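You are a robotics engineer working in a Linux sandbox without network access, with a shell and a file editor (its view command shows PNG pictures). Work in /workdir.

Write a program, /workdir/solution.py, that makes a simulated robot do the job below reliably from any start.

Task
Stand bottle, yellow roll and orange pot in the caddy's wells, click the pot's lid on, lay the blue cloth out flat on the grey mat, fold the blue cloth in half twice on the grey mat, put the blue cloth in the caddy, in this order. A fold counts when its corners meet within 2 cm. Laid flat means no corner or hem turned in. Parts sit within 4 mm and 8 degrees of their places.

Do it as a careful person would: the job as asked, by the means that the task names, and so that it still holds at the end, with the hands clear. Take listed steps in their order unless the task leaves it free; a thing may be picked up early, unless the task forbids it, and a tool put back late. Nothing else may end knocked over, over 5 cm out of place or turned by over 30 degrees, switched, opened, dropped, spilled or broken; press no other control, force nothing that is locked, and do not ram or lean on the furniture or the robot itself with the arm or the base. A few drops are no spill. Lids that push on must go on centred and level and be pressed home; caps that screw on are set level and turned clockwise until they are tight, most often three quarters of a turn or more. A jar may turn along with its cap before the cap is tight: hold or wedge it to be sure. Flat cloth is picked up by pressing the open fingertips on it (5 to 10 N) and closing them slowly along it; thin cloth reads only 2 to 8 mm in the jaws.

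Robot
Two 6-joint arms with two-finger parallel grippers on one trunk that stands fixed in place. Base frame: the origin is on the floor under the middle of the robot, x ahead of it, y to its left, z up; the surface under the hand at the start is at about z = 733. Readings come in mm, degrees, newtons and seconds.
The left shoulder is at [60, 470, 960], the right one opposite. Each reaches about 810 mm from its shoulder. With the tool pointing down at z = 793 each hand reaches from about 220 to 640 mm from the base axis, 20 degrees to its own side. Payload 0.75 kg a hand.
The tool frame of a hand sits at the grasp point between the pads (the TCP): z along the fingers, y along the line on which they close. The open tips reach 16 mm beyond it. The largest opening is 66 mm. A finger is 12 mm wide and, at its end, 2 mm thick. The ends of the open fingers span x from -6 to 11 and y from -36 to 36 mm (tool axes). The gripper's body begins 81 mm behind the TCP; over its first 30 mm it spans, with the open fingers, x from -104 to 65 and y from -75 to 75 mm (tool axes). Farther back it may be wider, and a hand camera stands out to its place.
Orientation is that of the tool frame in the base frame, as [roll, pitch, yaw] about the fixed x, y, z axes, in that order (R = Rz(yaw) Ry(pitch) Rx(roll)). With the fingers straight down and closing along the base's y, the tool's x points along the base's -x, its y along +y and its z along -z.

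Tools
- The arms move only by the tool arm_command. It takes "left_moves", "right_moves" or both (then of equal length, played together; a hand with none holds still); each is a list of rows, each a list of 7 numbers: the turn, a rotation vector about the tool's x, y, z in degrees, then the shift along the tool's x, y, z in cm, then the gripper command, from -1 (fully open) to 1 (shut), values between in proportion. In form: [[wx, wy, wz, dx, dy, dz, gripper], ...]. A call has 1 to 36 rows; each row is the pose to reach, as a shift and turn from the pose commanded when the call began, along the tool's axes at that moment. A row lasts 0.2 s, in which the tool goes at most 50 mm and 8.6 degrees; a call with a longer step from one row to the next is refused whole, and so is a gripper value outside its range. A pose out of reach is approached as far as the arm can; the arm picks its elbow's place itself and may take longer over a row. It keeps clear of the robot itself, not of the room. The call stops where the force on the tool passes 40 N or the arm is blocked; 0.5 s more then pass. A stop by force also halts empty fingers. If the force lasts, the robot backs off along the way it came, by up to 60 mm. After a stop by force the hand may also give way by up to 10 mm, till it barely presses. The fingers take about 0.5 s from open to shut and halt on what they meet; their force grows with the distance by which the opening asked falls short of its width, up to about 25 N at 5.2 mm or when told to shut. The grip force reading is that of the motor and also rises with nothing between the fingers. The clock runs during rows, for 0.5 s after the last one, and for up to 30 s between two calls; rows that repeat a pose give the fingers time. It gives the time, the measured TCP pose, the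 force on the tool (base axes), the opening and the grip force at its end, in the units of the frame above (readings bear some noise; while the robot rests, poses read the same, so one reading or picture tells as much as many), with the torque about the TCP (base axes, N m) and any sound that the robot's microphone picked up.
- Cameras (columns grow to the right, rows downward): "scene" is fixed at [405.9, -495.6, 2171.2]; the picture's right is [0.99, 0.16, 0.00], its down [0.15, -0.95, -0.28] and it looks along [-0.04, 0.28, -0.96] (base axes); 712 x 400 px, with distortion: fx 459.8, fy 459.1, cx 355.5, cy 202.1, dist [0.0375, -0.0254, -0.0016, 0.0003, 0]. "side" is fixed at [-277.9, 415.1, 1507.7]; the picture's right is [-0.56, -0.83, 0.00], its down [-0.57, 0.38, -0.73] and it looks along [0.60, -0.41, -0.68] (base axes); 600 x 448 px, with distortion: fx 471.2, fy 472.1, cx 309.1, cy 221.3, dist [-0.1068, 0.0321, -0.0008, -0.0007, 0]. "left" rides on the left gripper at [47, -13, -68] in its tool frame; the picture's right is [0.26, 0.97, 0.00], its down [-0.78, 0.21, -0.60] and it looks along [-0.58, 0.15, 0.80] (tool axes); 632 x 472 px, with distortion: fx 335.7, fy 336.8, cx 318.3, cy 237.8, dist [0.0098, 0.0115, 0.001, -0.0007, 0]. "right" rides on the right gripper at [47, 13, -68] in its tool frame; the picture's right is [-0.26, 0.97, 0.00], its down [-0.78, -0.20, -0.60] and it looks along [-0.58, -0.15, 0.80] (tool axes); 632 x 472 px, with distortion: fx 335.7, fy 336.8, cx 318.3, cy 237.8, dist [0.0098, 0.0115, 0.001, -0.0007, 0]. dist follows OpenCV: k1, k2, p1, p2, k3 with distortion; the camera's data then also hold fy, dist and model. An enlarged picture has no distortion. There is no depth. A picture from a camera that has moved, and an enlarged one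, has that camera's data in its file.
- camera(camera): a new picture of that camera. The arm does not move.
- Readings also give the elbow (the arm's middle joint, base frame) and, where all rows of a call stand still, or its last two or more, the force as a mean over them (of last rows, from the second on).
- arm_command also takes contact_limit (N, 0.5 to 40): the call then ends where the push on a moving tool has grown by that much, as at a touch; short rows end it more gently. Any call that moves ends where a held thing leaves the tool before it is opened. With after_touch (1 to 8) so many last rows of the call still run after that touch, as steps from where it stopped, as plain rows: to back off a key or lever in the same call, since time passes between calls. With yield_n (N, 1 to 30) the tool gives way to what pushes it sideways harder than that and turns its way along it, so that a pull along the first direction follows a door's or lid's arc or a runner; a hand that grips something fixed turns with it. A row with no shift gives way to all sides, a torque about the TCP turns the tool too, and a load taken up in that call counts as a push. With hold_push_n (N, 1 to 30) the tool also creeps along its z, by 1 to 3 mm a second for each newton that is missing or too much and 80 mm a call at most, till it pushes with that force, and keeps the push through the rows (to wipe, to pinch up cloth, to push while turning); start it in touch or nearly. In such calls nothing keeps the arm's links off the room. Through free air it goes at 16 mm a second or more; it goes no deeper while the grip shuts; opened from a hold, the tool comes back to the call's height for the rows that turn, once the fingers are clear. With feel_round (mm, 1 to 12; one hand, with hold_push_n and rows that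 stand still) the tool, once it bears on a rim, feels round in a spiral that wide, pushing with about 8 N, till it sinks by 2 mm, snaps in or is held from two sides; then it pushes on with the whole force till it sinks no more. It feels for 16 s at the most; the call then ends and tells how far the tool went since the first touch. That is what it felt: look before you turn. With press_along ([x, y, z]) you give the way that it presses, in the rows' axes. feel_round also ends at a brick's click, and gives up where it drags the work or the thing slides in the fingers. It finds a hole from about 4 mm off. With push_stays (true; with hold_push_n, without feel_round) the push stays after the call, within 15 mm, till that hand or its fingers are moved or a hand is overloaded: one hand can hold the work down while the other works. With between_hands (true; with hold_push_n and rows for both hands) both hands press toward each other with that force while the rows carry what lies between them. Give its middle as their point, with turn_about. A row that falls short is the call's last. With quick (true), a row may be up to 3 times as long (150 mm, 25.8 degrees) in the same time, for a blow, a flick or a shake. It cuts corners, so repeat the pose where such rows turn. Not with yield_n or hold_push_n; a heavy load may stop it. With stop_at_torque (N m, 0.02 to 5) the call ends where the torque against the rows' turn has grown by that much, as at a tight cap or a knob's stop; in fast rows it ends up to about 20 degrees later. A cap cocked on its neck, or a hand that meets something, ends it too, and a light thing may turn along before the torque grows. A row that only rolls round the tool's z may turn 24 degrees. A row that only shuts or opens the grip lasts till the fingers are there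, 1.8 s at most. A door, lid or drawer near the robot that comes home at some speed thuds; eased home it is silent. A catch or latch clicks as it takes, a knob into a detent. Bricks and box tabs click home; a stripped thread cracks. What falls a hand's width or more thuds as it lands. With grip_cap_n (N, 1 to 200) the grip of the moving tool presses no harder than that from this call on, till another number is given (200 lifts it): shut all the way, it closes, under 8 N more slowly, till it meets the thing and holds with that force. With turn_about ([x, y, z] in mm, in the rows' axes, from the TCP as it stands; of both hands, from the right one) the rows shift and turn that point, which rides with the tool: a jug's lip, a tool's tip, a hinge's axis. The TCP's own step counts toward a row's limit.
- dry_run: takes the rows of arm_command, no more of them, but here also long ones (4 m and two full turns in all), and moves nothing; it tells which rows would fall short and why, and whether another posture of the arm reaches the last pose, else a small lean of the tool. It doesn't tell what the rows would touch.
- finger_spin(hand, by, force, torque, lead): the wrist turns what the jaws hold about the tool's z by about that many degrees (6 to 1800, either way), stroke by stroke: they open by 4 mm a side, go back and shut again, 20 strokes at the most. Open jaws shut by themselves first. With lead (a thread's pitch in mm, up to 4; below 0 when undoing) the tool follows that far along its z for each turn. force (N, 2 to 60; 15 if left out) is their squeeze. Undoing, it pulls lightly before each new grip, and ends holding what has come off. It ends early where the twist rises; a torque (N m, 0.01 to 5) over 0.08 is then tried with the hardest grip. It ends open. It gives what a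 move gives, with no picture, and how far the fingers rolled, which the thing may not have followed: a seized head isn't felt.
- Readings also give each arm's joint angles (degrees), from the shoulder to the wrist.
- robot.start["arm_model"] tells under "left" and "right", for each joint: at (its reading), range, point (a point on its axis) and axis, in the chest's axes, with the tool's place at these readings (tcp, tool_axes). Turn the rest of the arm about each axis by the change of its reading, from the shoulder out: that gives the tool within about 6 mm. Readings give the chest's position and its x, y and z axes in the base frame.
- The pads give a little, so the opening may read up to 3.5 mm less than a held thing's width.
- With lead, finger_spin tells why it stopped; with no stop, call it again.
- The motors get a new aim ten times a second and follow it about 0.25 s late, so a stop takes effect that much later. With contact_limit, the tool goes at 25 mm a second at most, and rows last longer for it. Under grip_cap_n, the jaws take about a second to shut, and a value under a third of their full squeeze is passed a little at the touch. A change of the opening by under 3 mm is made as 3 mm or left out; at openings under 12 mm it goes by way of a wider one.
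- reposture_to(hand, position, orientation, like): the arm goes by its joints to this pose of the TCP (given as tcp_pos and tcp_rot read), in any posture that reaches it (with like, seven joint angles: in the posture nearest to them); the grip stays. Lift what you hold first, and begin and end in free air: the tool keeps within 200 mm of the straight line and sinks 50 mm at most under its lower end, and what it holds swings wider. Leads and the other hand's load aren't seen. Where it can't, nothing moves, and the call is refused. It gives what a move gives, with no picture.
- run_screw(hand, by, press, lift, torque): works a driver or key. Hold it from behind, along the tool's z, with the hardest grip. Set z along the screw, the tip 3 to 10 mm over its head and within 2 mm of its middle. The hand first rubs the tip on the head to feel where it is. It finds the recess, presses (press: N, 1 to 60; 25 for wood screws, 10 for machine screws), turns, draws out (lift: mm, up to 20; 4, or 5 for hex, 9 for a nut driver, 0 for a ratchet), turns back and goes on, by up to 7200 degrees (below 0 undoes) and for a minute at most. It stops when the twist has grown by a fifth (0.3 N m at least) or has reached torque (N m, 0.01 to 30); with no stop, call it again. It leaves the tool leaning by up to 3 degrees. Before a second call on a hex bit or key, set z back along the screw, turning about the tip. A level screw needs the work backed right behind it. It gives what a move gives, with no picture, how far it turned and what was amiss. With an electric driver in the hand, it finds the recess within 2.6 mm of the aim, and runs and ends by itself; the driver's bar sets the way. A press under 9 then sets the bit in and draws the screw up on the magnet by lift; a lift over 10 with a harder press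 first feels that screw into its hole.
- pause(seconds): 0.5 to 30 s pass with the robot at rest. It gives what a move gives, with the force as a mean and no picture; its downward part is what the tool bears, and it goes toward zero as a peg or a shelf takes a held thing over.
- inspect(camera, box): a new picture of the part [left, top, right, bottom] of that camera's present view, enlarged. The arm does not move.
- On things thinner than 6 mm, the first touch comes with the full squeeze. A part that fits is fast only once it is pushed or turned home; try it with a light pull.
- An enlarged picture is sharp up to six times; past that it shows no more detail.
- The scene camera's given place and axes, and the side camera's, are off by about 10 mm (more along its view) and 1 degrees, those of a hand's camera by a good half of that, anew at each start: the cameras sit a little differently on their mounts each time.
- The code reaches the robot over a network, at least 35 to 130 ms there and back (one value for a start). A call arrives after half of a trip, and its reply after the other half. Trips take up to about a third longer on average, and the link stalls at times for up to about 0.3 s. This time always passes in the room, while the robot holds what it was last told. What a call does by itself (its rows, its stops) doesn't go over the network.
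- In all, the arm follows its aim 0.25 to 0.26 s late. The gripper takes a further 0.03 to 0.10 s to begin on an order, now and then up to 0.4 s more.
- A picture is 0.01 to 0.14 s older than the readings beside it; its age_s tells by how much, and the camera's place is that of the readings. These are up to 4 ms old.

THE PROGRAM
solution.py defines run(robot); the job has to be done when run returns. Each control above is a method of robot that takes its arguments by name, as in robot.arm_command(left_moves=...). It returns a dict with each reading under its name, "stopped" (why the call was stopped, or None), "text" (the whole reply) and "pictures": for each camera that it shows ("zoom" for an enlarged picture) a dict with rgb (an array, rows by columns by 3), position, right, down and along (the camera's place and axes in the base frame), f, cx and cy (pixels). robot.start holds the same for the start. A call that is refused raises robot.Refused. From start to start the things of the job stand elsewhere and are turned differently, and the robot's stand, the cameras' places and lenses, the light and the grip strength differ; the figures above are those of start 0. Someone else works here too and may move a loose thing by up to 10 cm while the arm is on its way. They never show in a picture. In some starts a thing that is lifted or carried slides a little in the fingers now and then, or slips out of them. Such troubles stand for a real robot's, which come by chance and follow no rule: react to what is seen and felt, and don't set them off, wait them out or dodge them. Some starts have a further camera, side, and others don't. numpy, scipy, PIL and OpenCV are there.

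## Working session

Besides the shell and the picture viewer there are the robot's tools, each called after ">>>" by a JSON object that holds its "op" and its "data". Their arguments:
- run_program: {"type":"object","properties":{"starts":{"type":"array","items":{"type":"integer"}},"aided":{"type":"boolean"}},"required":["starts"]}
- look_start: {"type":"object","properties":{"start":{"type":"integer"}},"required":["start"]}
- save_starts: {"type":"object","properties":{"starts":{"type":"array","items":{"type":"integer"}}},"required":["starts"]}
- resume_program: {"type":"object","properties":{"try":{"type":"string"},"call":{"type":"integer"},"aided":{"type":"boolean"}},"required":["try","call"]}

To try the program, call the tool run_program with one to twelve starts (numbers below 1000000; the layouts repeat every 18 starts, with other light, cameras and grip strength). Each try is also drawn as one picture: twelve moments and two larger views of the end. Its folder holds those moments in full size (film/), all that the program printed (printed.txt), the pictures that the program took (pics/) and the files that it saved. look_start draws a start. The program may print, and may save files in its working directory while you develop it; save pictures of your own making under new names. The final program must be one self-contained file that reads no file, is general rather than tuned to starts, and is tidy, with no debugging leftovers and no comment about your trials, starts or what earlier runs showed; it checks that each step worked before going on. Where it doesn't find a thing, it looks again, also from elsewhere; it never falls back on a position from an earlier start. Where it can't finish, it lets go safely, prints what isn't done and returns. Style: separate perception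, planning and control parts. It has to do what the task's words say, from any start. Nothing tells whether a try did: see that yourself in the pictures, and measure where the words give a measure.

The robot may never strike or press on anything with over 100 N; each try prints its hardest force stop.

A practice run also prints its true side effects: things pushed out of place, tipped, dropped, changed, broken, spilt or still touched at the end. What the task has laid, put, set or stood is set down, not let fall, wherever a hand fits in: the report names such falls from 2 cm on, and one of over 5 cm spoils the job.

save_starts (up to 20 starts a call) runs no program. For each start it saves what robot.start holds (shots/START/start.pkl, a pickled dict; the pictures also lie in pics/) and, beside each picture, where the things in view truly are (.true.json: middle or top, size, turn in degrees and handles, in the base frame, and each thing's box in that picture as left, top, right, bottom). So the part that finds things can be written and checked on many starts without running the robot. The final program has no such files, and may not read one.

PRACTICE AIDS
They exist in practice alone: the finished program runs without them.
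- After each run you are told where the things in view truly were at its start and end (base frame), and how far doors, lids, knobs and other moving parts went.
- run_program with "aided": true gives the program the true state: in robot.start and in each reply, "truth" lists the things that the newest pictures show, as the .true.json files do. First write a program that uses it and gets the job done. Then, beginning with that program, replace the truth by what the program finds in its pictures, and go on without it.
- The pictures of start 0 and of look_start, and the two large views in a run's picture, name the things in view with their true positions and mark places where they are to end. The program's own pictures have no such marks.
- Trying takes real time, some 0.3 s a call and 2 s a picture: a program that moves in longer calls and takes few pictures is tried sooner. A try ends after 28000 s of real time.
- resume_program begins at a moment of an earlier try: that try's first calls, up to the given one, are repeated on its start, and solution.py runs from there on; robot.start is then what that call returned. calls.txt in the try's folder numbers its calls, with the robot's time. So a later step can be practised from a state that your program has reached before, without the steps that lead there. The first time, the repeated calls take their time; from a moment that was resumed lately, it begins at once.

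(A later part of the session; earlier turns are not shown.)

```bash
cd /workdir && cat src/45_cloth_planning.py
```

```text
# =============================================================================
# Planning: holds on the cloth
# =============================================================================

HALF_SIDE = CLOTH_SIDE / 2
FLAP = 14.0
HEM_DEPTH = 18.0
CORNER_INSET = 16.0
SWEEP = 20.0
NO_PLAN = (np.inf, None)


def cheapest(plans):
    """Of (cost, plan) pairs, the one that costs least."""
    return min(plans, key=lambda plan: plan[0], default=NO_PLAN)


def by_cost(plans):
    return sorted(plans, key=lambda plan: plan[0])


def tips_pose(tips, yaw, lean):
    pose = hand_pose(tips, yaw, lean)
    return shifted(pose, -pose[:3, :3] @ TIPS)


def holding_pose(arm, tips, yaw, lean, obstacles):
    """The hand with its tips at the point, leaning out as far as the arm's length and the wall ask."""
    outward = heading(arm.kinematics.azimuth(tips))
    for more in range(0, 91, 2):
        pose = tips_pose(tips, yaw, lean + more * outward)
        if arm.kinematics.reaches(pose, 14) and obstacles.wall_clearance(apply(pose, HAND_BODY)) > 10:
            return pose
    return within_reach(arm, tips_pose(tips, yaw, lean + 60 * outward))


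class Jaws:
    """How the fingertips take the cloth at a point of its edge, closing along the given way.

    The inner finger pins the cloth at the anchor. The outer one, rolled down to the mat, meets the edge
    and then rises with it, so that the hem stands up between the pads as a flap and makes no loop.
    """

    THICKNESS = 2.3

    def __init__(self, edge, way, depth):
        self.edge, self.way, self.depth = edge, way, depth
        self.anchor, self.opening = edge + depth * way, depth + 13

    @property
    def held(self):
        """The point of the cloth that comes to be at the fingertips."""
        return self.edge + FLAP * self.way

    def middle(self, opening):
        return self.anchor - self.way * opening / 2

    def level(self, opening):
        """The roll that has one finger on the cloth and the other on the mat."""
        return min(13.0, math.degrees(math.atan2(self.THICKNESS, opening + 2)))

    def roll(self, opening):
        return np.interp(self.depth - opening, (2, 7, self.depth - 7, self.depth),
                         (self.level(max(opening, self.depth - 2)), -6, -6, 6))

    def swept(self):
        """Points of the mat that are bare once the hem has been lifted and drawn back."""
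        patch = plan_grid((-12, -22), (6, 22), 1.0).reshape(-1, 2)
        return apply(plan_pose(self.anchor, bearing(self.way), CLOTH_Z), at_height(patch, 0))


class WadJaws(Jaws):
    """Jaws that gather all layers at a creased side of the folded cloth."""

    THICKNESS = 4.35

    @property
    def held(self):
        return self.anchor

    def roll(self, opening):
        return self.level(opening)


class FaceJaws(WadJaws):
    """Jaws that raise a pleat in the midst of the cloth."""

    THICKNESS = 0.0


class CombJaws(Jaws):
    """Jaws that open instead: the inner finger pins the cloth, and the outer one strokes out what is turned in."""

    def __init__(self, dent, point, way):
        super().__init__(point + dent * way, way, dent + 8)
        self.opening = min(2 * dent + 24, 62)

    def roll(self, opening):
        return -math.degrees(math.atan2(1.2, max(opening, 8) + 2))


class Pinch:
    """One hand's way of putting the jaws on the cloth."""

    def __init__(self, arm, jaws, yaw, lean):
        self.arm, self.jaws, self.yaw, self.lean = arm, jaws, yaw, lean

    def pose(self, z=CLOTH_Z, opening=None):
        jaws = self.jaws
        opening = jaws.opening if opening is None else opening
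        return tips_pose(at_height(jaws.middle(opening), z), self.yaw,
                         self.lean * heading(self.yaw) + jaws.roll(opening) * jaws.way)

    def closing_pose(self, opening):
        """The pose to aim at while pressing and closing: a pressing arm gives way along its reach and its lean."""
        drift = 6 * heading(self.arm.kinematics.azimuth(at_height(self.jaws.anchor, 0))) + 0.3 * self.lean * heading(self.yaw)
        closed = np.clip(2.5 - 2.5 * opening / self.jaws.opening, 0, 1)
        return shifted(self.pose(CLOTH_Z + 5, opening), at_height(-closed * drift, 0))

    def lifted_pose(self):
        return shifted(self.pose(CLOTH_Z + 42, 0), at_height(22 * self.jaws.way, 0))

    def is_possible(self, obstacles):
        poses = [self.pose(CLOTH_Z - 10, width) for width in (self.jaws.opening, 9, 0)] + [self.pose(CLOTH_Z + 40)]
        return (all(self.arm.kinematics.reaches(pose, 10) for pose in poses)
                and all(obstacles.hand_clearance(self.pose(CLOTH_Z, width), width + 10) > 5 for width in (self.jaws.opening, 0))
                and trunk_clearance(poses[0]) > 0)


def hem_jaws(cloth, point, along, depth=HEM_DEPTH):
    """Ways to set the jaws across the hem at the point, each with its cost."""
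    inward = left_of(along) * np.sign(left_of(along) @ (cloth.centre - point))
    ways = [(turn, heading(bearing(inward) + turn)) for turn in (0, 15, -15, 30, -30)]
    return [(0.8 * abs(turn), Jaws(cloth.entry(point, way), way, depth)) for turn, way in ways]


def tip_jaws(cloth, tip, misses):
    return hem_jaws(cloth, tip.point, left_of(tip.inward), HEM_DEPTH + 1 + 3 * misses)


def plan_pinches(arm, jaws_plans, facing, obstacles, most=40):
    """The cheapest pinches that the arm can make with such jaws, upright and facing that way if it may be."""
    plans = [(cost + 0.2 * abs(lean) + 0.012 * lean ** 2 + 0.15 * abs(wrap(yaw - facing)), Pinch(arm, jaws, yaw, lean))
             for cost, jaws in jaws_plans for yaw in (bearing(jaws.way) + 90, bearing(jaws.way) - 90)
             for lean in range(-36, 41, 4)]
    return list(itertools.islice((plan for plan in by_cost(plans) if plan[1].is_possible(obstacles)), most))


def plan_pair(lefts, rights, serves=lambda pinches: True):
    """The cost and the pinches of the cheapest pair that leaves room between the hands and serves its purpose."""
    pairs = by_cost((left[0] + right[0], (left[1], right[1])) for left in lefts for right in rights)
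    roomy = (pair for pair in pairs if room_between([pinch.pose() for pinch in pair[1]]) > 10)
    return next((pair for pair in itertools.islice(roomy, 25) if serves(pair[1])), NO_PLAN)


class Bar:
    """The edge by which one hand or both carry the cloth. Its way is square to it, with the left hand on its left."""

    CHANGES = range(-16, 29, 4)

    def __init__(self, pinches, obstacles, way=None):
        self.pinches, self.obstacles = pinches, obstacles
        self.arms = [pinch.arm for pinch in pinches]
        first, last = pinches[0].jaws.held, pinches[-1].jaws.held
        self.middle, self.length = (first + last) / 2, norm(last - first)
        self.way = bearing(last - first) + 90 if way is None else way
        self.room = np.inf

    def _hand(self, pinch, middle, z, way, change):
        """A hand's pose, leaning in by so much more than it did when it pinched, and how far it clears the table's things."""
        inward, turn = pinch.arm.side * heading(way - 90), wrap(pinch.yaw - self.way)
        lean = pinch.lean * heading(way + turn) + change * inward
        pose = holding_pose(pinch.arm, at_height(middle - self.length / 2 * inward, z), way + turn, lean, self.obstacles)
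        return pose, self.obstacles.hand_clearance(pose, 30)

    def poses(self, middle, z, way, beyond=0.0):
        """The hands' poses, in a posture that also serves so far on along the way; the least room is noted."""
        shift, hands, best = beyond * heading(way), {}, (-np.inf, None)
        for changes in sorted(itertools.product(self.CHANGES, repeat=len(self.arms)), key=lambda c: np.dot(c, c)):
            for key in set(zip(self.pinches, changes)) - set(hands):
                hands[key] = self._hand(key[0], middle + shift, z, way, key[1])
            poses, rooms = zip(*(hands[key] for key in zip(self.pinches, changes)))
            if min(rooms) > best[0]:
                best = max(best, (min(*rooms, room_between(poses) - 4), poses), key=lambda plan: plan[0])
            if best[0] > 8:
                break
        self.room = min(self.room, best[0])
        return {arm: shifted(pose, -at_height(shift, 0)) for arm, pose in zip(self.arms, best[1])}


def raised(stop, shift):
    return {arm: shifted(pose, shift) for arm, pose in stop.items()}


# =============================================================================
# Planning: spreading the cloth
# =============================================================================

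def flat_place(mat):
    """Where the middle of the spread cloth is to lie: within reach, clear of the wall, a side near both arms."""
    return mat.point(np.clip(445 - mat.centre[0], -22, 12), 22 if mat.centre[1] > 0 else -8)


def is_flat(quad, leeway):
    """Whether the outline is the whole cloth's; a leeway of 1 lets slight wrinkles pass."""
    return (quad.lengths.min() > CLOTH_SIDE - 7 - 5 * leeway and quad.skew < 4.5 + 4 * leeway
            and quad.blunt.max() < 6 + 2 * leeway and quad.waviness < 6 + 2 * leeway and quad.cloth.spread > 0.95)


def is_on_mat(cloth, mat):
    return np.abs(mat.local(cloth.outline)).max() < MAT_SIDE / 2


class Lay:
    """One turn at spreading: the cloth is pinched, hung up and laid down along a way, its lower edge trailing."""

    def __init__(self, kind, end, way, drop, drag, longest=0.0, backwards=False):
        self.kind, self.end, self.way, self.drop, self.longest = kind, end, way, drop, longest
        self.along = heading(way + 180 * backwards)
        self.start, self.top = end - (drop + drag) * self.along, MAT_Z + drop + 25
        self.pinches = None

    def by(self, pinches):
        self.pinches = pinches
        return self if pinches else None

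    def lifting(self, bar):
        """Up till the cloth hangs clear, and only then across."""
        over = np.array([min(bar.middle[0], 470), bar.middle[1]])
        return [bar.poses(bar.middle, 880, bar.way), bar.poses(over, self.top, bar.way + wrap(self.way - bar.way) / 2),
                bar.poses(self.start, self.top, self.way)]

    def landing(self, bar):
        return bar.poses(self.end, MAT_Z + 6, self.way, SWEEP * (self.along @ heading(self.way)))

    def stops(self, bar):
        touching, last = self.start + 65 * self.along, self.landing(bar)
        stops = [(self.start, self.top), (self.start, self.top - 15), (touching, self.top - 45),
                 ((touching + self.end) / 2 - 5 * self.along, MAT_Z + self.drop / 2 - 6)]
        return [bar.poses(xy, z, self.way) for xy, z in stops] + [raised(last, at_height(-14 * self.along, 6)), last]

    def is_possible(self, pinches, obstacles):
        bar = Bar(pinches, obstacles)
        self.landing(bar)
        return bar.room > 3


class SpreadPlanner:
    """Chooses the next turn from the cloth's outline.

    Trailed by any point, a cloth ends in a true corner. Laid by its head and by a point beside that
    corner, it lies in two unequal halves, and the greater one shows a whole hem. Laid by a hem it is spread.
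    Deep pinches would crease it and a pull across the threads would skew it, so there are none.
    """

    def __init__(self, arms, mat):
        self.arms, self.mat = arms, mat
        self.kinds, self.best, self.stalled, self.misses, self.combed = [None], 0.0, 0, 0, []

    def plan_combing(self, quad, obstacles):
        """A stroke over a corner or hem that is turned in and has had none since the cloth was laid, or None."""
        for dent, point, way in quad.dents():
            if 6 < dent < 30 and all(norm(point - done) > 50 for done in self.combed):
                self.combed.append(point)
                jaws = [(0.0, CombJaws(dent, point, way))]
                stroke = cheapest(plan for arm in self.arms for plan in plan_pinches(arm, jaws, bearing(way), obstacles, 1))[1]
                if stroke:
                    return stroke
        return None

    def plan(self, cloth, obstacles):
        self.cloth, self.obstacles, last = cloth, obstacles, self.kinds[-1]
        if last == "side" and not self.misses:
            self.stalled = 0 if cloth.spread > self.best + 0.03 else self.stalled + (1 if cloth.spread > 0.85 else 3)
        self.best = max(self.best, cloth.spread)
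        choices = []
        if self.stalled < 6 and self.misses < 3:
            if cloth.spread > 0.6 or last == "slant":
                choices.append(self._by_side)
            if last in ("tip", "slant", "side") and self.kinds[-2:] != ["slant", "slant"]:
                choices.append(self._by_slant)
        for choice in choices + [self._by_tip, self._by_face]:
            lay = choice()
            if lay:
                return lay
        raise Failure("the cloth lies out of both hands' reach")

    def note(self, lay, held):
        self.misses = 0 if held else self.misses + 1
        if held:
            self.kinds.append(lay.kind)
            self.combed = []
            if lay.kind != "side":
                self.best, self.stalled = 0.0, 0

    def _pair(self, lay, holds):
        """The cost and the pinches for the lay, from two holds: each a point with its ways to set the jaws."""
        left, right = sorted(holds, key=lambda hold: -hold[0][1])
        return plan_pair(*(plan_pinches(arm, jaws, bearing(other[0] - point), self.obstacles)
                           for arm, (point, jaws), other in zip(self.arms, (left, right), (right, left))),
                         lambda pinches: lay.is_possible(pinches, self.obstacles))

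    def _sides(self):
        """Pairs of corners between which a whole hem may run, each with the doubt about it."""
        cloth, sides = self.cloth, []
        for first, last in itertools.permutations(cloth.corners(150), 2):
            length, along = norm(last.point - first.point), unit(last.point - first.point)
            outside = (first.point - cloth.between(first, last)) @ left_of(along)
            crooked = np.abs(outside if cloth.spread > 0.75 else np.concatenate([outside[:50], outside[-50:], outside / 3])).max()
            if 225 < length < CLOTH_SIDE + 20 and crooked < 30:
                doubt = sum(0.5 * max(abs(corner.angle - 90) - 15, 0) for corner in (first, last))
                doubt += 0.3 * abs(CLOTH_SIDE - length) + 0.7 * crooked
                if doubt < 25 or cloth.spread > 0.6:
                    sides.append((doubt + 0.2 * abs(wrap(bearing(along) + 90)), (first.point, last.point)))
        return by_cost(sides)

    def _by_side(self):
        """Laid forwards, the cloth is turned over, and a corner that was turned under comes to lie on top."""
        tucked = self.combed and Quad(self.cloth).blunt.max() > 8
        best, backwards = NO_PLAN, self.stalled % 2 == 0 and self.cloth.spread > 0.75 and not tucked
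        end = flat_place(self.mat) + (HALF_SIDE - FLAP) * heading(self.mat.yaw + 180 * backwards)
        for doubt, (first, last) in self._sides():
            if doubt < best[0]:
< truncated lines 324-336 >
...rner.point)
            span = norm(head.point - corner.point)
            trailed = self.kinds[-1] != "tip" or corner.point[1] < head.point[1]
            if trailed and corner.angle > 55 and len(hem) > 55 and span > 275:
                doubt = 0.6 * max(abs(corner.angle - 90) - 8, 0) + 0.4 * (150 - len(hem)) + 0.3 * max(380 - span, 0)
                slants.append((doubt, (hem, head)))
        for doubt, (hem, head) in by_cost(slants):
            if doubt < best[0]:
                lay = Lay("slant", flat_place(self.mat) + (95, 30), 0.0, 265, 60)
                cost, pinches = self._pair(lay, [(hem[-12], hem_jaws(cloth, hem[-12], unit(hem[-1] - hem[8]))),
                                                 (head.point, tip_jaws(cloth, head, self.misses))])
                best = cheapest([best, (cost + doubt, lay.by(pinches))])
        return best[1]

    def _by_tip(self):
        """By the tip that looks most like a true corner; the right hand only brings the cloth into the left one's reach."""
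        cloth = self.cloth
        tips = cloth.corners() + [cloth.corner_at(index) for index in range(0, len(cloth.outline), 60)]
        for arm in self.arms:
            plans = by_cost((cost + 0.6 * abs(tip.angle - 85) + 0.2 * tip.point[1], pinch) for tip in tips for cost, pinch in
                            plan_pinches(arm, tip_jaws(cloth, tip, self.misses), bearing(tip.inward), self.obstacles, 1))
            pinches = [pinch for _, pinch in plans[:1 + self.misses // 2]][-1:]
            if pinches and arm.side > 0:
                return Lay("tip", np.array([390.0, min(self.mat.centre[1] + 430, 400)]), 90.0, 400, 105).by(pinches)
            if pinches:
                return self._fetching(pinches)
        return None

    def _fetching(self, pinches):
        return Lay("fetch", np.array([400.0, self.mat.centre[1] + 60]), 90.0, 260, 0).by(pinches)

    def _by_face(self):
        """From within its outline, where no hem can be reached."""
        cloth = self.cloth
        spots = [spot for spot in (cloth.centre + plan_grid((-90, -90), (91, 91), 30)).reshape(-1, 2) if cloth.depth(spot) > 18]
        jaws = [(0.3 * norm(spot - cloth.centre), FaceJaws(spot - 8 * heading(way), heading(way), 20.0))
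                for spot in spots for way in range(30 * self.misses, 30 * self.misses + 180, 60)]
        plans = [plan for arm in self.arms for plan in plan_pinches(arm, jaws, 0.0, self.obstacles, 1)]
        return self._fetching([cheapest(plans)[1]]) if plans else None


# =============================================================================
# Planning: folding the cloth
# =============================================================================

def near_edge(mat):
    """How near to the robot cloth may lie on the mat with room for the hands before it."""
    return max(mat.centre[0] - 165, 295)


class Fold:
    """Both hands take the near side by its ends, draw the cloth in, and turn that side over on to the far one.

    Layers that have met don't slide on each other, so the arch's height decides where the crease comes to lie.
    Sides and lifts are kept as pairs: for the left hand's end, then for the right hand's.
    """

    # Stops of the arch, by the layers held: how far before the target side the tips are, and how high.
    ARCHES = {1: ((132, 114), (90, 96), (53, 63), (28, 32), (13, 8)),
              2: ((132, 118), (90, 99), (53, 66), (28, 35), (14, 11))}
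    DRAWN = (208, 140)
    INSIDE = 2.0

    def __init__(self, quad, layers, end, mat):
        self.quad, self.layers, self.end = quad, layers, end
        self.source, self.target = np.array(quad.side(3)), np.array(quad.side(1)[::-1])
        self.across = unit(self.target.mean(0) - self.source.mean(0))
        self.target += self.across * (near_edge(mat) + 10 + HALF_SIDE - self.target[:, 0].mean())
        self.lifts, self.pinches = np.zeros(2), None

    def plan(self, arms, obstacles):
        """Choose the pinches, the hands of the second fold with their slim sides together; whether there are any."""
        along, choices, second = unit(self.source[1] - self.source[0]), [], self.layers == 2
        for end, (arm, corner, inward) in enumerate(zip(arms, self.source, (along, -along))):
            jaws = hem_jaws(self.quad.cloth, corner + CORNER_INSET * inward, inward)
            pinches = plan_pinches(arm, jaws, bearing(inward) + 180 * second, obstacles)
            choices.append([(cost * (2 if end == self.end else 1), pinch) for cost, pinch in pinches])
        self.pinches = plan_pair(*choices, lambda pinches: self._is_possible(Bar(pinches, obstacles)))[1]
        return self.pinches is not None

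    def _is_possible(self, bar):
        self.drawing_stops(bar), self.arch_stops(bar)
        return bar.room > 3

    @property
    def way(self):
        return bearing(self.target[1] - self.target[0]) + 90

    def outward(self, end):
        return unit(self.target[end] - self.target[1 - end])

    def _over_target(self, bar):
        """Where the bar's middle belongs on the target side; the second fold is reckoned from its open end alone."""
        edge = np.mean([pinch.jaws.edge for pinch in bar.pinches], 0)
        places = [self.target[end] - (edge - self.source[end]) @ unit(self.source[1 - end] - self.source[end]) * self.outward(end)
                  for end in (0, 1)]
        return places[self.end] if self.layers == 2 else np.mean(places, 0) - self.INSIDE * self.outward(self.end)

    def drawing_stops(self, bar):
        back, height = self.DRAWN
        return [bar.poses(bar.middle, MAT_Z + 70, bar.way),
                bar.poses(self._over_target(bar) - back * self.across, MAT_Z + height, bar.way)]

    def arch_stops(self, bar):
        arch, stops = self.ARCHES[self.layers], []
        for back, height in arch:
            last = height == arch[-1][1]
            poses = bar.poses(self._over_target(bar) - back * self.across, MAT_Z + height, self.way, SWEEP * last)
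            rises = self.lifts * (not last) * height / arch[0][1]
            stops.append({arm: shifted(poses[arm], rise * UP) for arm, rise in zip(bar.arms, rises)})
        return stops

    def plan_combing(self, arms, obstacles):
        """Strokes that lay the cloth's own corners down again where the jaws have left them curled."""
        strokes = []
        for end in range(3 - self.layers):
            way = -unit(self.outward(end) + heading(self.way))
            plans = plan_pinches(arms[end], [(0.0, CombJaws(16.0, self.target[end], way))], bearing(-self.outward(end)), obstacles, 1)
            strokes += [stroke for _, stroke in plans]
        return strokes

    def aim_again(self, cloth):
        """Take the target side from the outline of what still lies on the mat, where that shows it whole."""
        along = unit(self.target[1] - self.target[0])
        side = cloth.line_near(self.target[0] + 25 * along, self.target[1] - 25 * along, 45)
        corners = []
        for point in self.target:
            point = crossing(side, (point, self.across))
            corners.append(crossing(side, cloth.line_near(point - 15 * self.across, point - 55 * self.across, 35)))
        if (abs(norm(corners[1] - corners[0]) - norm(self.target[1] - self.target[0])) < 20
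                and all(abs(cloth.depth(corner)) < 12 for corner in corners)):
            self.target = np.array(corners)

    def follow(self, offsets):
        """Move the target's ends by what the hands' cameras saw: so far ahead and so far outward."""
        self.target = self.target + [ahead * heading(self.way) + out * self.outward(end)
                                     for end, (ahead, out) in enumerate(np.nan_to_num(offsets))]


def is_folded(quad, sides):
    """Whether the outline is that of even layers with such a length along x and along y."""
    excess = quad.lengths - np.tile(sides, 2)
    return -9 < excess.min() and excess.max() < 11 and quad.blunt.max() < 13 and quad.waviness < 10 and quad.skew < 8


def is_packed(quad):
    """Whether the outline is still that of the twice folded cloth, after it has been handled."""
    return 0.21 < quad.cloth.spread < 0.3 and quad.blunt.max() < 18 and quad.waviness < 14


def uncovered_end(quad):
    """The end, 0 for left and 1 for right, at which a skew cloth's near half falls short of its far half."""
    near_right, far_right, far_left, near_left = quad.corners
    return int(norm(far_left - near_right) < norm(far_right - near_left))


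class Turn:
    """Both hands slide the half-folded cloth a quarter round, which brings the given end of it before the robot."""

    def __init__(self, arms, quad, end, goal, obstacles):
        self.arms, self.obstacles = arms, obstacles
        self.start, self.goal, self.yaws, self.lean = quad.corners.mean(0), goal, (0, 0), 0
        self.yaw = bearing(quad.corners[0] - quad.corners[3]) + 90
        self.angle = (-93 if end else 93) - self.yaw
        far = np.clip(550 - goal[0], 35, 75)
        self.spots = (far, far / 2 - 142) if end else (142 - far / 2, -far)

    def poses(self, share):
        yaw, middle = self.yaw + share * self.angle, self.start + share * (self.goal - self.start)
        poses = {}
        for arm, spot, turn in zip(self.arms, self.spots, self.yaws):
            tips = at_height(middle + spot * (1 + 0.02 * share) * heading(yaw + 90), CLOTH_Z)
            poses[arm] = holding_pose(arm, tips, yaw + turn, self.lean * heading(arm.kinematics.azimuth(tips)), self.obstacles)
        return poses

    def stops(self, count=25):
        return [self.poses(share) for share in np.linspace(0, 1, count)]

    def _cost(self, stance):
        self.yaws, self.lean = stance
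        stops = self.stops(5)
        room = min(min(room_between(list(stop.values())), *(self.obstacles.hand_clearance(pose, 0) for pose in stop.values()),
                       *map(trunk_clearance, stop.values())) for stop in stops)
        wound = [np.array([arm.unwound(yaw_and_lean(stop[arm])[0], stop[arm]) for stop in stops]) for arm in self.arms]
        lean = max(norm(yaw_and_lean(pose)[1]) for stop in stops for pose in stop.values())
        return np.inf if room < 5 or np.abs(np.diff(wound)).max() > 90 else lean + self.lean - min(room, 20)

    def plan(self):
        """Choose how the hands stand to the cloth; whether they can make the turn."""
        stances = itertools.product(itertools.product(range(0, 360, 90), repeat=2), (8, 18))
        cost, (self.yaws, self.lean) = cheapest((self._cost(stance), stance) for stance in stances)
        return cost < np.inf


def plan_turn(arms, quad, end, mat, obstacles):
    """A turn to the place nearest to the robot's middle that leaves room for the second fold."""
    def serves(middle):
        strip = Cloth(middle + rectangle(HALF_SIDE, HALF_SIDE / 2))
        return Fold(Quad(strip), 2, 0, mat).plan(arms, obstacles)

    for y in (0, 15, 30, 45, 60, -15):
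        goal = np.array([near_edge(mat) + HALF_SIDE + 5, y])
        turn = Turn(arms, quad, end, goal, obstacles)
        if abs(y - mat.centre[1]) < 95 and serves(goal - (0, 12)) and turn.plan():
            return turn
    return None


# =============================================================================
# Planning: laying the folded cloth in the tray
# =============================================================================

class Stowing:
    """One hand takes the folded cloth where the creases of its two halves lie on each other, and draws it in over a rim.

    Held there, no crease can roll, so the corners stay together.
    """

    DEPTH = 30.0
    HANGING = 150.0
    # Stops of the way in: how far beyond the tray's middle the tips are, and how high over its floor.
    WAY_IN = ((-135, 150), (-85, 122), (-25, 72), (20, 40), (42, 20), (50, 10))

    def __init__(self, pinch, caddy, way, obstacles):
        self.pinch, self.arm, self.way, self.obstacles = pinch, pinch.arm, way, obstacles
        self.yaw = way + pinch.yaw - bearing(-pinch.jaws.way)
        self.places = [caddy.point(TRAY_CENTRE, FLOOR_Z + height) + at_height(beyond * heading(way), 0)
                       for beyond, height in self.WAY_IN]
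        leans = [ahead * heading(way) + aside * heading(way + 90) for ahead in (0, 12, 24) for aside in (0, 12, -12)]
        self.lean = min(leans, key=lambda lean: norm(lean) - 6 * min(self._room(lean), 8))

    def _stop(self, tips, yaw, lean=np.zeros(2)):
        return {self.arm: holding_pose(self.arm, tips, yaw, lean, self.obstacles)}

    def _room(self, lean):
        return min(self.obstacles.hand_clearance(self._stop(place, self.yaw, lean)[self.arm], 20) for place in self.places[-3:])

    def way_over(self):
        """Peel the cloth off the mat and carry it, hanging clear of all, to the outside of the tray."""
        jaws, yaw, start = self.pinch.jaws, self.pinch.yaw, self.places[0][:2]
        high = self.obstacles.top(np.linspace(jaws.held + 60 * jaws.way, start, 12), 80).max() + self.HANGING
        return [self._stop(at_height(jaws.held + 30 * jaws.way, MAT_Z + 70), yaw, self.pinch.lean * heading(yaw)),
                self._stop(at_height(jaws.held + 60 * jaws.way, high), yaw), self._stop(at_height(start, high), self.yaw)]

    def way_in(self):
        return [self._stop(place, self.yaw, self.lean * min(k / 3, 1)) for k, place in enumerate(self.places)]

    def cost(self):
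        arm = self.arm
        poses = [stop[arm] for stop in self.way_over() + self.way_in()]
        if not all(arm.kinematics.reaches(pose) and trunk_clearance(pose) > 0 for pose in poses):
            return np.inf
        lean = max(norm(yaw_and_lean(pose)[1]) for pose in poses)
        turn = arm.unwound(self.yaw, poses[3]) - arm.unwound(self.pinch.yaw, self.pinch.pose())
        cramped = max(0.0, 5 - self._room(self.lean)) + max(0.0, 7 - self.obstacles.wall_clearance(self.places[0][None]) / 10)
        return lean + 0.05 * abs(turn) + 0.03 * norm(self.places[0][:2] - self.pinch.jaws.held) + 5 * cramped


def plan_stowing(arm, quad, caddy, obstacles):
    """The easiest stowing that doesn't come from the side of the wells, or None."""
    first, last = quad.side(0)
    inward = left_of(unit(last - first))
    jaws = [(0.0, WadJaws(quad.cloth.entry((first + last) / 2, inward), inward, Stowing.DEPTH))]
    wells = bearing(caddy.point((0, 0)) - caddy.point(TRAY_CENTRE))
    pinches = plan_pinches(arm, jaws, arm.kinematics.azimuth(at_height(first, 0)), obstacles)
    each_way_round = {pinch.yaw: (cost, pinch) for cost, pinch in reversed(pinches)}.values()
    plans = [(cost, Stowing(pinch, caddy, wells + turn, obstacles)) for cost, pinch in each_way_round for turn in (0, 90, -90)]
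    return cheapest([NO_PLAN] + [(cost + plan.cost(), plan) for cost, plan in plans])[1]


def overhang(cloth, caddy):
    """How far the cloth's outline goes beyond the tray's floor."""
    return np.abs(apply(inverse(caddy.pose), at_height(cloth.outline, 0))[:, :2] - TRAY_CENTRE).max() - TRAY_HALF
```

```bash
cd /workdir && cat src/50_control.py src/30_cloth_sight.py
```

```text
# =============================================================================
# Control: arms and cameras
# =============================================================================

class Arm:
    """What is known of one arm: its model, its last readings and what it was last told."""

    def __init__(self, name, start):
        self.name, self.side = name, 1 if name == "left" else -1
        chest = frame(start["chest position"], np.array(start["chest axes"], float).T)
        self.kinematics = Kinematics(start["arm_model"][name], chest)
        self.read(start)
        self.start_afresh(self.read_pose)
        self.aim_opening = min(self.opening, FULL_OPENING)
        self.mount = inverse(self.read_pose) @ given_pose(start["pictures"][name])

    def read(self, reply):
        axes = Rotation.from_euler("xyz", reply[self.name + "_tcp_rot"], degrees=True).as_matrix()
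        self.read_pose = frame(reply[self.name + "_tcp_pos"], axes)
        self.joints = np.array(reply[self.name + "_joint angles"], float)[Kinematics.JOINTS]
        self.opening = float(reply[self.name + "_gripper_width"])
        self.force = np.array(reply.get(self.name + "_mean force", reply[self.name + "_wrist_force"]), float)

    @property
    def pose(self):
        return self.kinematics.true_pose(self.read_pose, self.joints)

    @property
    def position(self):
        return self.pose[:3, 3]

    @property
    def tips(self):
        return apply(self.pose, TIPS)

    def start_afresh(self, command):
        """The motors have been given a new aim by something else than rows."""
        self.command, self.aim = command, self.pose
        self.drive, self.bias = np.zeros(6), np.zeros(6)

    def next_command(self, pose):
        """The command that takes the tool on to the pose, each joint led by what friction holds it back."""
        solve = self.kinematics.solve
        self.drive = np.clip(self.drive + wrap(solve(pose) - solve(self.aim)) / 0.12, -1, 1)
        self.aim = pose
        lever = norm(self.kinematics.shoulder_to_wrist(pose)[:2])
        friction = np.array([0.24, 0.08 + 0.001 * lever, 0.3, 0.12, 0.04, 0.26])
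        return self.kinematics.motor_pose(pose, self.drive * friction + self.bias)

    def learn_sag(self):
        """In free air, what the tool lacks of its aim is added to the commands to come."""
        error = wrap(self.kinematics.solve(self.aim) - self.kinematics.solve(self.pose))
        self.bias, self.aim = np.clip(self.bias + error, -2.5, 2.5), self.pose

    def forget_creep(self):
        """In free air again, after the tool has crept on by itself to keep up a push."""
        self.aim, self.bias = self.pose, np.zeros(6)
        self.command = self.next_command(self.aim)

    def between(self, start, end, share):
        """A pose on the straight way, turning the way that keeps the wrist within its range."""
        (yaw0, lean0), (yaw1, lean1) = yaw_and_lean(start), yaw_and_lean(end)
        yaw0, yaw1 = (self.unwound(yaw, pose) for yaw, pose in ((yaw0, start), (yaw1, end)))
        return hand_pose(start[:3, 3] + share * (end[:3, 3] - start[:3, 3]),
                         yaw0 + share * (yaw1 - yaw0), lean0 + share * (lean1 - lean0))

    def unwound(self, yaw, pose):
        azimuth = self.kinematics.azimuth(pose[:3, 3] - self.kinematics.hand * pose[:3, 2])
        return azimuth + wrap(yaw - azimuth)


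class Rig:
    """The robot's controls, in true poses of the base frame."""

    ROWS = 36

    def __init__(self, robot):
        self.robot = robot
        self.left, self.right = Arm("left", robot.start), Arm("right", robot.start)
        self.arms = (self.left, self.right)
        self.fixed_views = {name: View(picture) for name, picture in robot.start["pictures"].items()
                            if name in ("scene", "side")}
        self.heard = ""

    def other(self, arm):
        return self.right if arm is self.left else self.left

    def _take(self, reply):
        self.reply = reply
        self.heard += " ".join(line for line in reply["text"].lower().splitlines() if line.startswith("heard"))
        for arm in self.arms:
            arm.read(reply)
        return reply

    def play(self, tracks, pressing=False, **options):
        """Play rows of (pose, opening) for each arm; False if the robot cut them short."""
        rows = self._within_row_limits({arm: [(arm.next_command(pose), opening) for pose, opening in track]
                                        for arm, track in tracks.items()})
        for first in range(0, len(next(iter(rows.values()))), self.ROWS):
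            parts = {arm: commands[first:first + self.ROWS] for arm, commands in rows.items()}
            moves = {arm.name + "_moves": [self._row(arm.command, *row) for row in part] for arm, part in parts.items()}
            reply = self._take(self.robot.arm_command(**moves, **options))
            for arm, part in parts.items():
                arm.command, arm.aim_opening = part[-1]
            if reply["stopped"] or "out of reach" in reply["text"]:
                for arm in tracks:
                    arm.start_afresh(arm.read_pose)
                return False
        if not pressing and "hold_push_n" not in options:
            for arm in tracks:
                arm.learn_sag()
        return True

    @staticmethod
    def _within_row_limits(rows):
        short = {arm: [] for arm in rows}
        for k in range(len(next(iter(rows.values())))):
            steps = {arm: (rows[arm][k - 1][0] if k else arm.command, *rows[arm][k]) for arm in rows}
            count = max(1, math.ceil(max(max(np.divide(pose_gap(a, b), (48.0, 8.3))) for a, b, _ in steps.values())))
            for arm, (a, b, opening) in steps.items():
                short[arm] += [(blend(a, b, (n + 1) / count), opening) for n in range(count)]
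        return short

    def reposture(self, arm, pose):
        """Go to the pose by the joints, ending elbow up with the wrist unflipped."""
        command = arm.kinematics.motor_pose(pose)
        like = np.insert(arm.kinematics.solve(pose), 2, 0.0)
        angles = Rotation.from_matrix(command[:3, :3]).as_euler("xyz", degrees=True)
        self._take(self.robot.reposture_to(hand=arm.name, position=command[:3, 3].tolist(),
                                           orientation=angles.tolist(), like=like.tolist()))
        arm.start_afresh(command)

    @staticmethod
    def _row(origin, command, opening):
        step = inverse(origin) @ command
        grip = float(np.clip(1 - 2 * opening / FULL_OPENING, -1, 1))
        return [*map(float, rotation_vector(step[:3, :3])), *map(float, step[:3, 3] / 10), grip]

    def move(self, ways, speed=200.0, opening=None, rest=0, **options):
        """Move arms together along straight lines through equally many poses each."""
        ways = {arm: [arm.aim] + (way if isinstance(way, list) else [way]) for arm, way in ways.items()}
        tracks = {arm: [] for arm in ways}
        for leg in range(len(next(iter(ways.values()))) - 1):
            rows = 0
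            for arm, way in ways.items():
                start, end = way[leg], way[leg + 1]
                quarters = [arm.between(start, end, share) for share in np.linspace(0, 1, 5)]
                distance, angle = 4 * np.max([pose_gap(a, b) for a, b in zip(quarters, quarters[1:])], 0)
                rows = max(rows, math.ceil(distance / (0.2 * speed) - 1e-6), math.ceil(angle / 7.0 - 1e-3))
            for arm, way in ways.items():
                width = arm.aim_opening if opening is None else opening
                tracks[arm] += [(arm.between(way[leg], way[leg + 1], (k + 1) / rows), width) for k in range(rows)]
        for arm, way in ways.items():
            tracks[arm] += [(way[-1], arm.aim_opening if opening is None else opening)] * (rest + (not tracks[arm]))
        return self.play(tracks, **options)

    def settle(self, goals, tolerance=1.0, tries=4):
        """Work off what friction and sag leave between the tools and their goals."""
        for _ in range(tries):
            ways = {arm: goal for arm, goal in goals.items()
                    if max(np.divide(pose_gap(arm.pose, goal), (1.0, 0.6))) > tolerance}
            if not ways or not self.move(ways, speed=60, rest=2):
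                break

    def go(self, arm, way, tolerance=None, **options):
        done = self.move({arm: way}, **options)
        if done and tolerance:
            self.settle({arm: way[-1] if isinstance(way, list) else way}, tolerance)
        return done

    def travel(self, goals, height=905.0, **options):
        """Take the tools to their goals over the top of all that stands on the table."""
        ways = {}
        for arm, goal in goals.items():
            ends = [within_reach(arm, shifted(pose, UP * max(0.0, height - pose[2, 3]))) for pose in (arm.aim, goal)]
            ways[arm] = ends + [goal]
        return self.move(ways, **options)

    def touch_down(self, poses, push):
        """Set the fingertips on the work where the poses have them, and press."""
        hover = {arm: shifted(pose, 16 * UP) for arm, pose in poses.items()}
        self.move(hover, rest=1)
        self.settle(hover, 1.5)
        self.move({arm: shifted(pose, 5 * UP) for arm, pose in poses.items()}, speed=40, pressing=True)
        self.play({arm: [(arm.aim, arm.aim_opening)] * 8 for arm in poses}, hold_push_n=push)

    def lift_off(self, poses):
        """End a push by going to the poses."""
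        self.move(poses, speed=60, rest=1, pressing=True)
        for arm in poses:
            arm.forget_creep()

    def set_opening(self, arms, opening, rows=1, **options):
        """Bring the jaws to the opening, over so many rows."""
        return self.play({arm: [(arm.aim, width) for width in np.linspace(arm.aim_opening, opening, rows + 1)[1:]]
                          for arm in arms}, **options)

    def pause(self, seconds):
        self._take(self.robot.pause(seconds=seconds))

    def hand_view(self, arm):
        view = View(self.robot.camera(camera=arm.name)["pictures"][arm.name], arm.pose @ arm.mount)
        hide_fingers(view, arm.pose, arm.opening)
        return view

    def glimpse(self, arm):
        picture = self.robot.camera(camera=arm.name)["pictures"][arm.name]
        return Glimpse(View(picture), arm.read_pose, arm.joints, arm.opening)

    def overview(self, camera="scene"):
        return View(self.robot.camera(camera=camera)["pictures"][camera], self.fixed_views[camera].pose)

    def close_up(self, points, camera="scene"):
        """An enlarged picture from a fixed camera of the part that holds the points."""
        whole = self.fixed_views[camera]
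        pixels = whole.project(points)
        low = np.clip(pixels.min(0) - 3, 0, whole.size - 20)
        high = np.clip(pixels.max(0) + 3, low + 20, whole.size)
        reply = self.robot.inspect(camera=camera, box=[int(v) for v in (*low, *high)])
        return View(reply["pictures"]["zoom"], whole.pose)


# =============================================================================
# Perception: the cloth's outline
# =============================================================================

CLOTH_SIDE = 293.0
CLOTH_Z = 735.0


class Corner:
    """A point of an outline, with the ways that the outline goes on from it."""

    def __init__(self, index, point, ahead, behind):
        self.index, self.point = index, point
        self.angle = (bearing(behind) - bearing(ahead)) % 360
        self.inward = heading(bearing(ahead) + self.angle / 2)


class Cloth:
    """The cloth as it shows from above: its outline runs anticlockwise, a point every mm."""

    def __init__(self, outline):
        closed = np.concatenate([outline, outline[:1]])
        gone = np.concatenate([[0], np.cumsum(np.linalg.norm(np.diff(closed, axis=0), axis=1))])
        self.outline = np.stack([np.interp(np.arange(0, gone[-1]), gone, closed[:, k]) for k in (0, 1)], 1)
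        moments = cv2.moments(self.outline.astype(np.float32))
        self.centre = np.array([moments["m10"], moments["m01"]]) / moments["m00"]
        self.spread = moments["m00"] / CLOTH_SIDE ** 2

    def depth(self, xy):
        """How far the point lies inside the outline."""
        return cv2.pointPolygonTest(self.outline.astype(np.float32), (float(xy[0]), float(xy[1])), True)

    def entry(self, xy, way):
        """Where the line through xy enters the cloth."""
        steps = np.arange(-25.0, 40.0)
        inside = [self.depth(xy + step * way) > 0 for step in steps]
        return xy + steps[np.argmax(inside)] * way if any(inside) else xy

    def corner_at(self, index, span=30):
        near = self.outline[(index + np.arange(-span, span + 1)) % len(self.outline)]
        ahead, behind = (unit(part.mean(0) - near[span]) for part in (near[-span // 2:], near[:span // 2]))
        return Corner(index, near[span], ahead, behind)

    def corners(self, widest=135.0, span=22):
        """The outline's points, sharpest first."""
        ahead, behind = (np.roll(self.outline, shift, 0) - self.outline for shift in (-span, span))
        angles = np.degrees(np.arctan2(*behind.T[::-1]) - np.arctan2(*ahead.T[::-1])) % 360
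        angles = ndimage.gaussian_filter1d(angles, 1.5, mode="wrap")
        sharpest = (angles == ndimage.minimum_filter1d(angles, span + 1, mode="wrap")) & (angles < widest)
        return sorted((self.corner_at(index) for index in np.flatnonzero(sharpest)), key=lambda corner: corner.angle)

    def between(self, first, last):
        """The outline from one corner on to another."""
        return np.roll(self.outline, -first.index, 0)[:(last.index - first.index) % len(self.outline) + 1]

    def straight(self, corner, sense):
        """The outline from a corner on, anticlockwise for a sense of 1, as far as it runs straight."""
        points = self.outline[(corner.index + sense * np.arange(int(CLOTH_SIDE))) % len(self.outline)]
        for count in range(30, len(points), 3):
            if np.abs((points[8:count] - points[8]) @ left_of(unit(points[count] - points[8]))).max() > 4.5:
                break
        return points[:count - 6]

    def farthest_from(self, point):
        return self.corner_at(np.linalg.norm(self.outline - point, axis=1).argmax())

    def line_near(self, start, end, within):
        """A point and the direction of the straight line that best fits the outline beside a stretch."""
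        along, offsets = unit(end - start), self.outline - start
        beside = (np.abs(offsets @ along - norm(end - start) / 2) < norm(end - start) / 2)
        beside &= np.abs(offsets @ left_of(along)) < within
        if beside.sum() < 10:
            return start, along
        line = cv2.fitLine(self.outline[beside].astype(np.float32), cv2.DIST_HUBER, 1.5, 0.01, 0.01).ravel()
        return line[2:].astype(float), line[:2] * np.sign(line[:2] @ along)


def crossing(first, second):
    (a, along_a), (b, along_b) = first, second
    slant = along_a @ left_of(along_b)
    return a + along_a * ((b - a) @ left_of(along_b)) / slant if abs(slant) > 0.1 else (a + b) / 2


class Quad:
    """Four straight sides fitted to an outline; the corners run anticlockwise from the near right one."""

    def __init__(self, cloth):
        self.cloth = cloth
        box = cv2.boxPoints(cv2.minAreaRect(cloth.outline.astype(np.float32))).astype(float)
        corners = np.array(sorted(box, key=lambda corner: (bearing(corner - box.mean(0)) + 180) % 360))
        self.corners = np.roll(corners, -corners.sum(1).argmin(), 0)
        for within in (45, 25, 15):
            lines = [cloth.line_near(a + 0.12 * (b - a), b + 0.12 * (a - b), within)
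                     for a, b in map(self.side, range(4))]
            self.corners = np.array([crossing(lines[k - 1], lines[k]) for k in range(4)])
        self.corners = np.array([self._sharpened(k) for k in range(4)])
        self.lengths = np.array([norm(b - a) for a, b in map(self.side, range(4))])
        ways = [bearing(b - a) for a, b in map(self.side, range(4))]
        self.skew = max(abs(wrap(ways[k] - ways[k - 1] - 90)) for k in range(4))
        self.blunt = np.array([-cloth.depth(corner) for corner in self.corners])
        self.waviness = max(abs(cloth.depth(point)) for k in range(4) for point in np.linspace(*self.side(k), 21)[2:-2])

    def side(self, k):
        """Side 0 is the right one, 1 the far one, 2 the left one and 3 the near one."""
        return self.corners[k % 4], self.corners[(k + 1) % 4]

    def dents(self):
        """Where the outline falls short of each corner and each side: by how much, the point and the way in."""
        dents = [(blunt, corner, unit(self.corners.mean(0) - corner)) for blunt, corner in zip(self.blunt, self.corners)]
        for a, b in map(self.side, range(4)):
            point = min(np.linspace(a, b, 21)[2:-2], key=self.cloth.depth)
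            dents.append((-self.cloth.depth(point), point, left_of(unit(b - a))))
        return dents

    def _sharpened(self, k):
        """The corner where the ends of its two sides would meet, unless a part of it is missing."""
        corner = self.corners[k]
        ways = [unit(self.corners[(k + step) % 4] - corner) for step in (1, -1)]
        nearer = crossing(*[self.cloth.line_near(corner + 22 * way, corner + 75 * way, 15) for way in ways])
        return nearer if norm(nearer - corner) < 9 else corner


def cloth_field(view):
    """An image that is over 1 on the blue cloth, in light and shade alike."""
    image = balanced(view)
    return (image[..., 2] - image[..., 0]) / (image[..., 2] + 0.04) * (colour_field(view, "blue") > 0.3) / 0.36


def find_corner(view, near, ahead, outward, z=CLOTH_Z):
    """How far a corner's hem lies ahead of the point and its side outward of it; nan for what doesn't show."""
    steps = np.arange(-45.0, 45.0, 0.5)
    pixels = view.project(at_height(near + steps[:, None, None] * ahead + steps[:, None] * outward, z))
    shown = view.shows(pixels)
    blue = ndimage.binary_opening(shown & (sample(cloth_field(view), pixels) > 1), iterations=2)

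    def border(blue, shown, start, end):
        last = len(steps) - 1 - blue[::-1].argmax(0)
        bare = shown[np.minimum(last + 4, len(steps) - 1), np.arange(len(steps))] & (last < len(steps) - 4)
        good = blue.any(0) & bare & (steps > start) & (steps < end)
        return float(np.median(steps[last[good]])) if good.sum() > 6 else np.nan

    side = border(blue.T, shown.T, -12, 12)
    hem = border(blue, shown, np.nan_to_num(side) - 40, np.nan_to_num(side) - 6)
    return np.array([hem, border(blue.T, shown.T, hem - 13, hem - 3)])


def cloth_share(view, points):
    """The share of the points that the picture shows on blue cloth."""
    pixels = view.project(points)
    shown = view.shows(pixels)
    return float((sample(cloth_field(view), pixels)[shown] > 1).mean()) if shown.any() else 0.0


def find_cloth(view, low, high, z=CLOTH_Z):
    """The largest blue patch of the part of the plan, or None."""
    plan, grid = plan_image(view, cloth_field(view), low, high, 1.0, z)
    patches, count = ndimage.label(ndimage.binary_opening(plan > 1, iterations=2))
    sizes = np.bincount(patches.ravel(), minlength=2)[1:]
    if sizes.max() < 0.08 * CLOTH_SIDE ** 2:
        return None
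    patch = ndimage.binary_dilation(patches == sizes.argmax() + 1, iterations=3, mask=plan > 1)
    fine = cv2.resize(cv2.GaussianBlur(patch.astype(np.float32), (0, 0), 1.0), None, fx=3, fy=3)
    contours = cv2.findContours((fine > 0.45).astype(np.uint8), cv2.RETR_EXTERNAL, cv2.CHAIN_APPROX_NONE)[0]
    outline = grid[0, 0] + (max(contours, key=len)[:, 0, ::-1] - 1) / 3
    outline = ndimage.gaussian_filter1d(outline, 2.0, axis=0, mode="wrap")
    return Cloth(outline if cv2.contourArea(outline.astype(np.float32), True) > 0 else outline[::-1])
```

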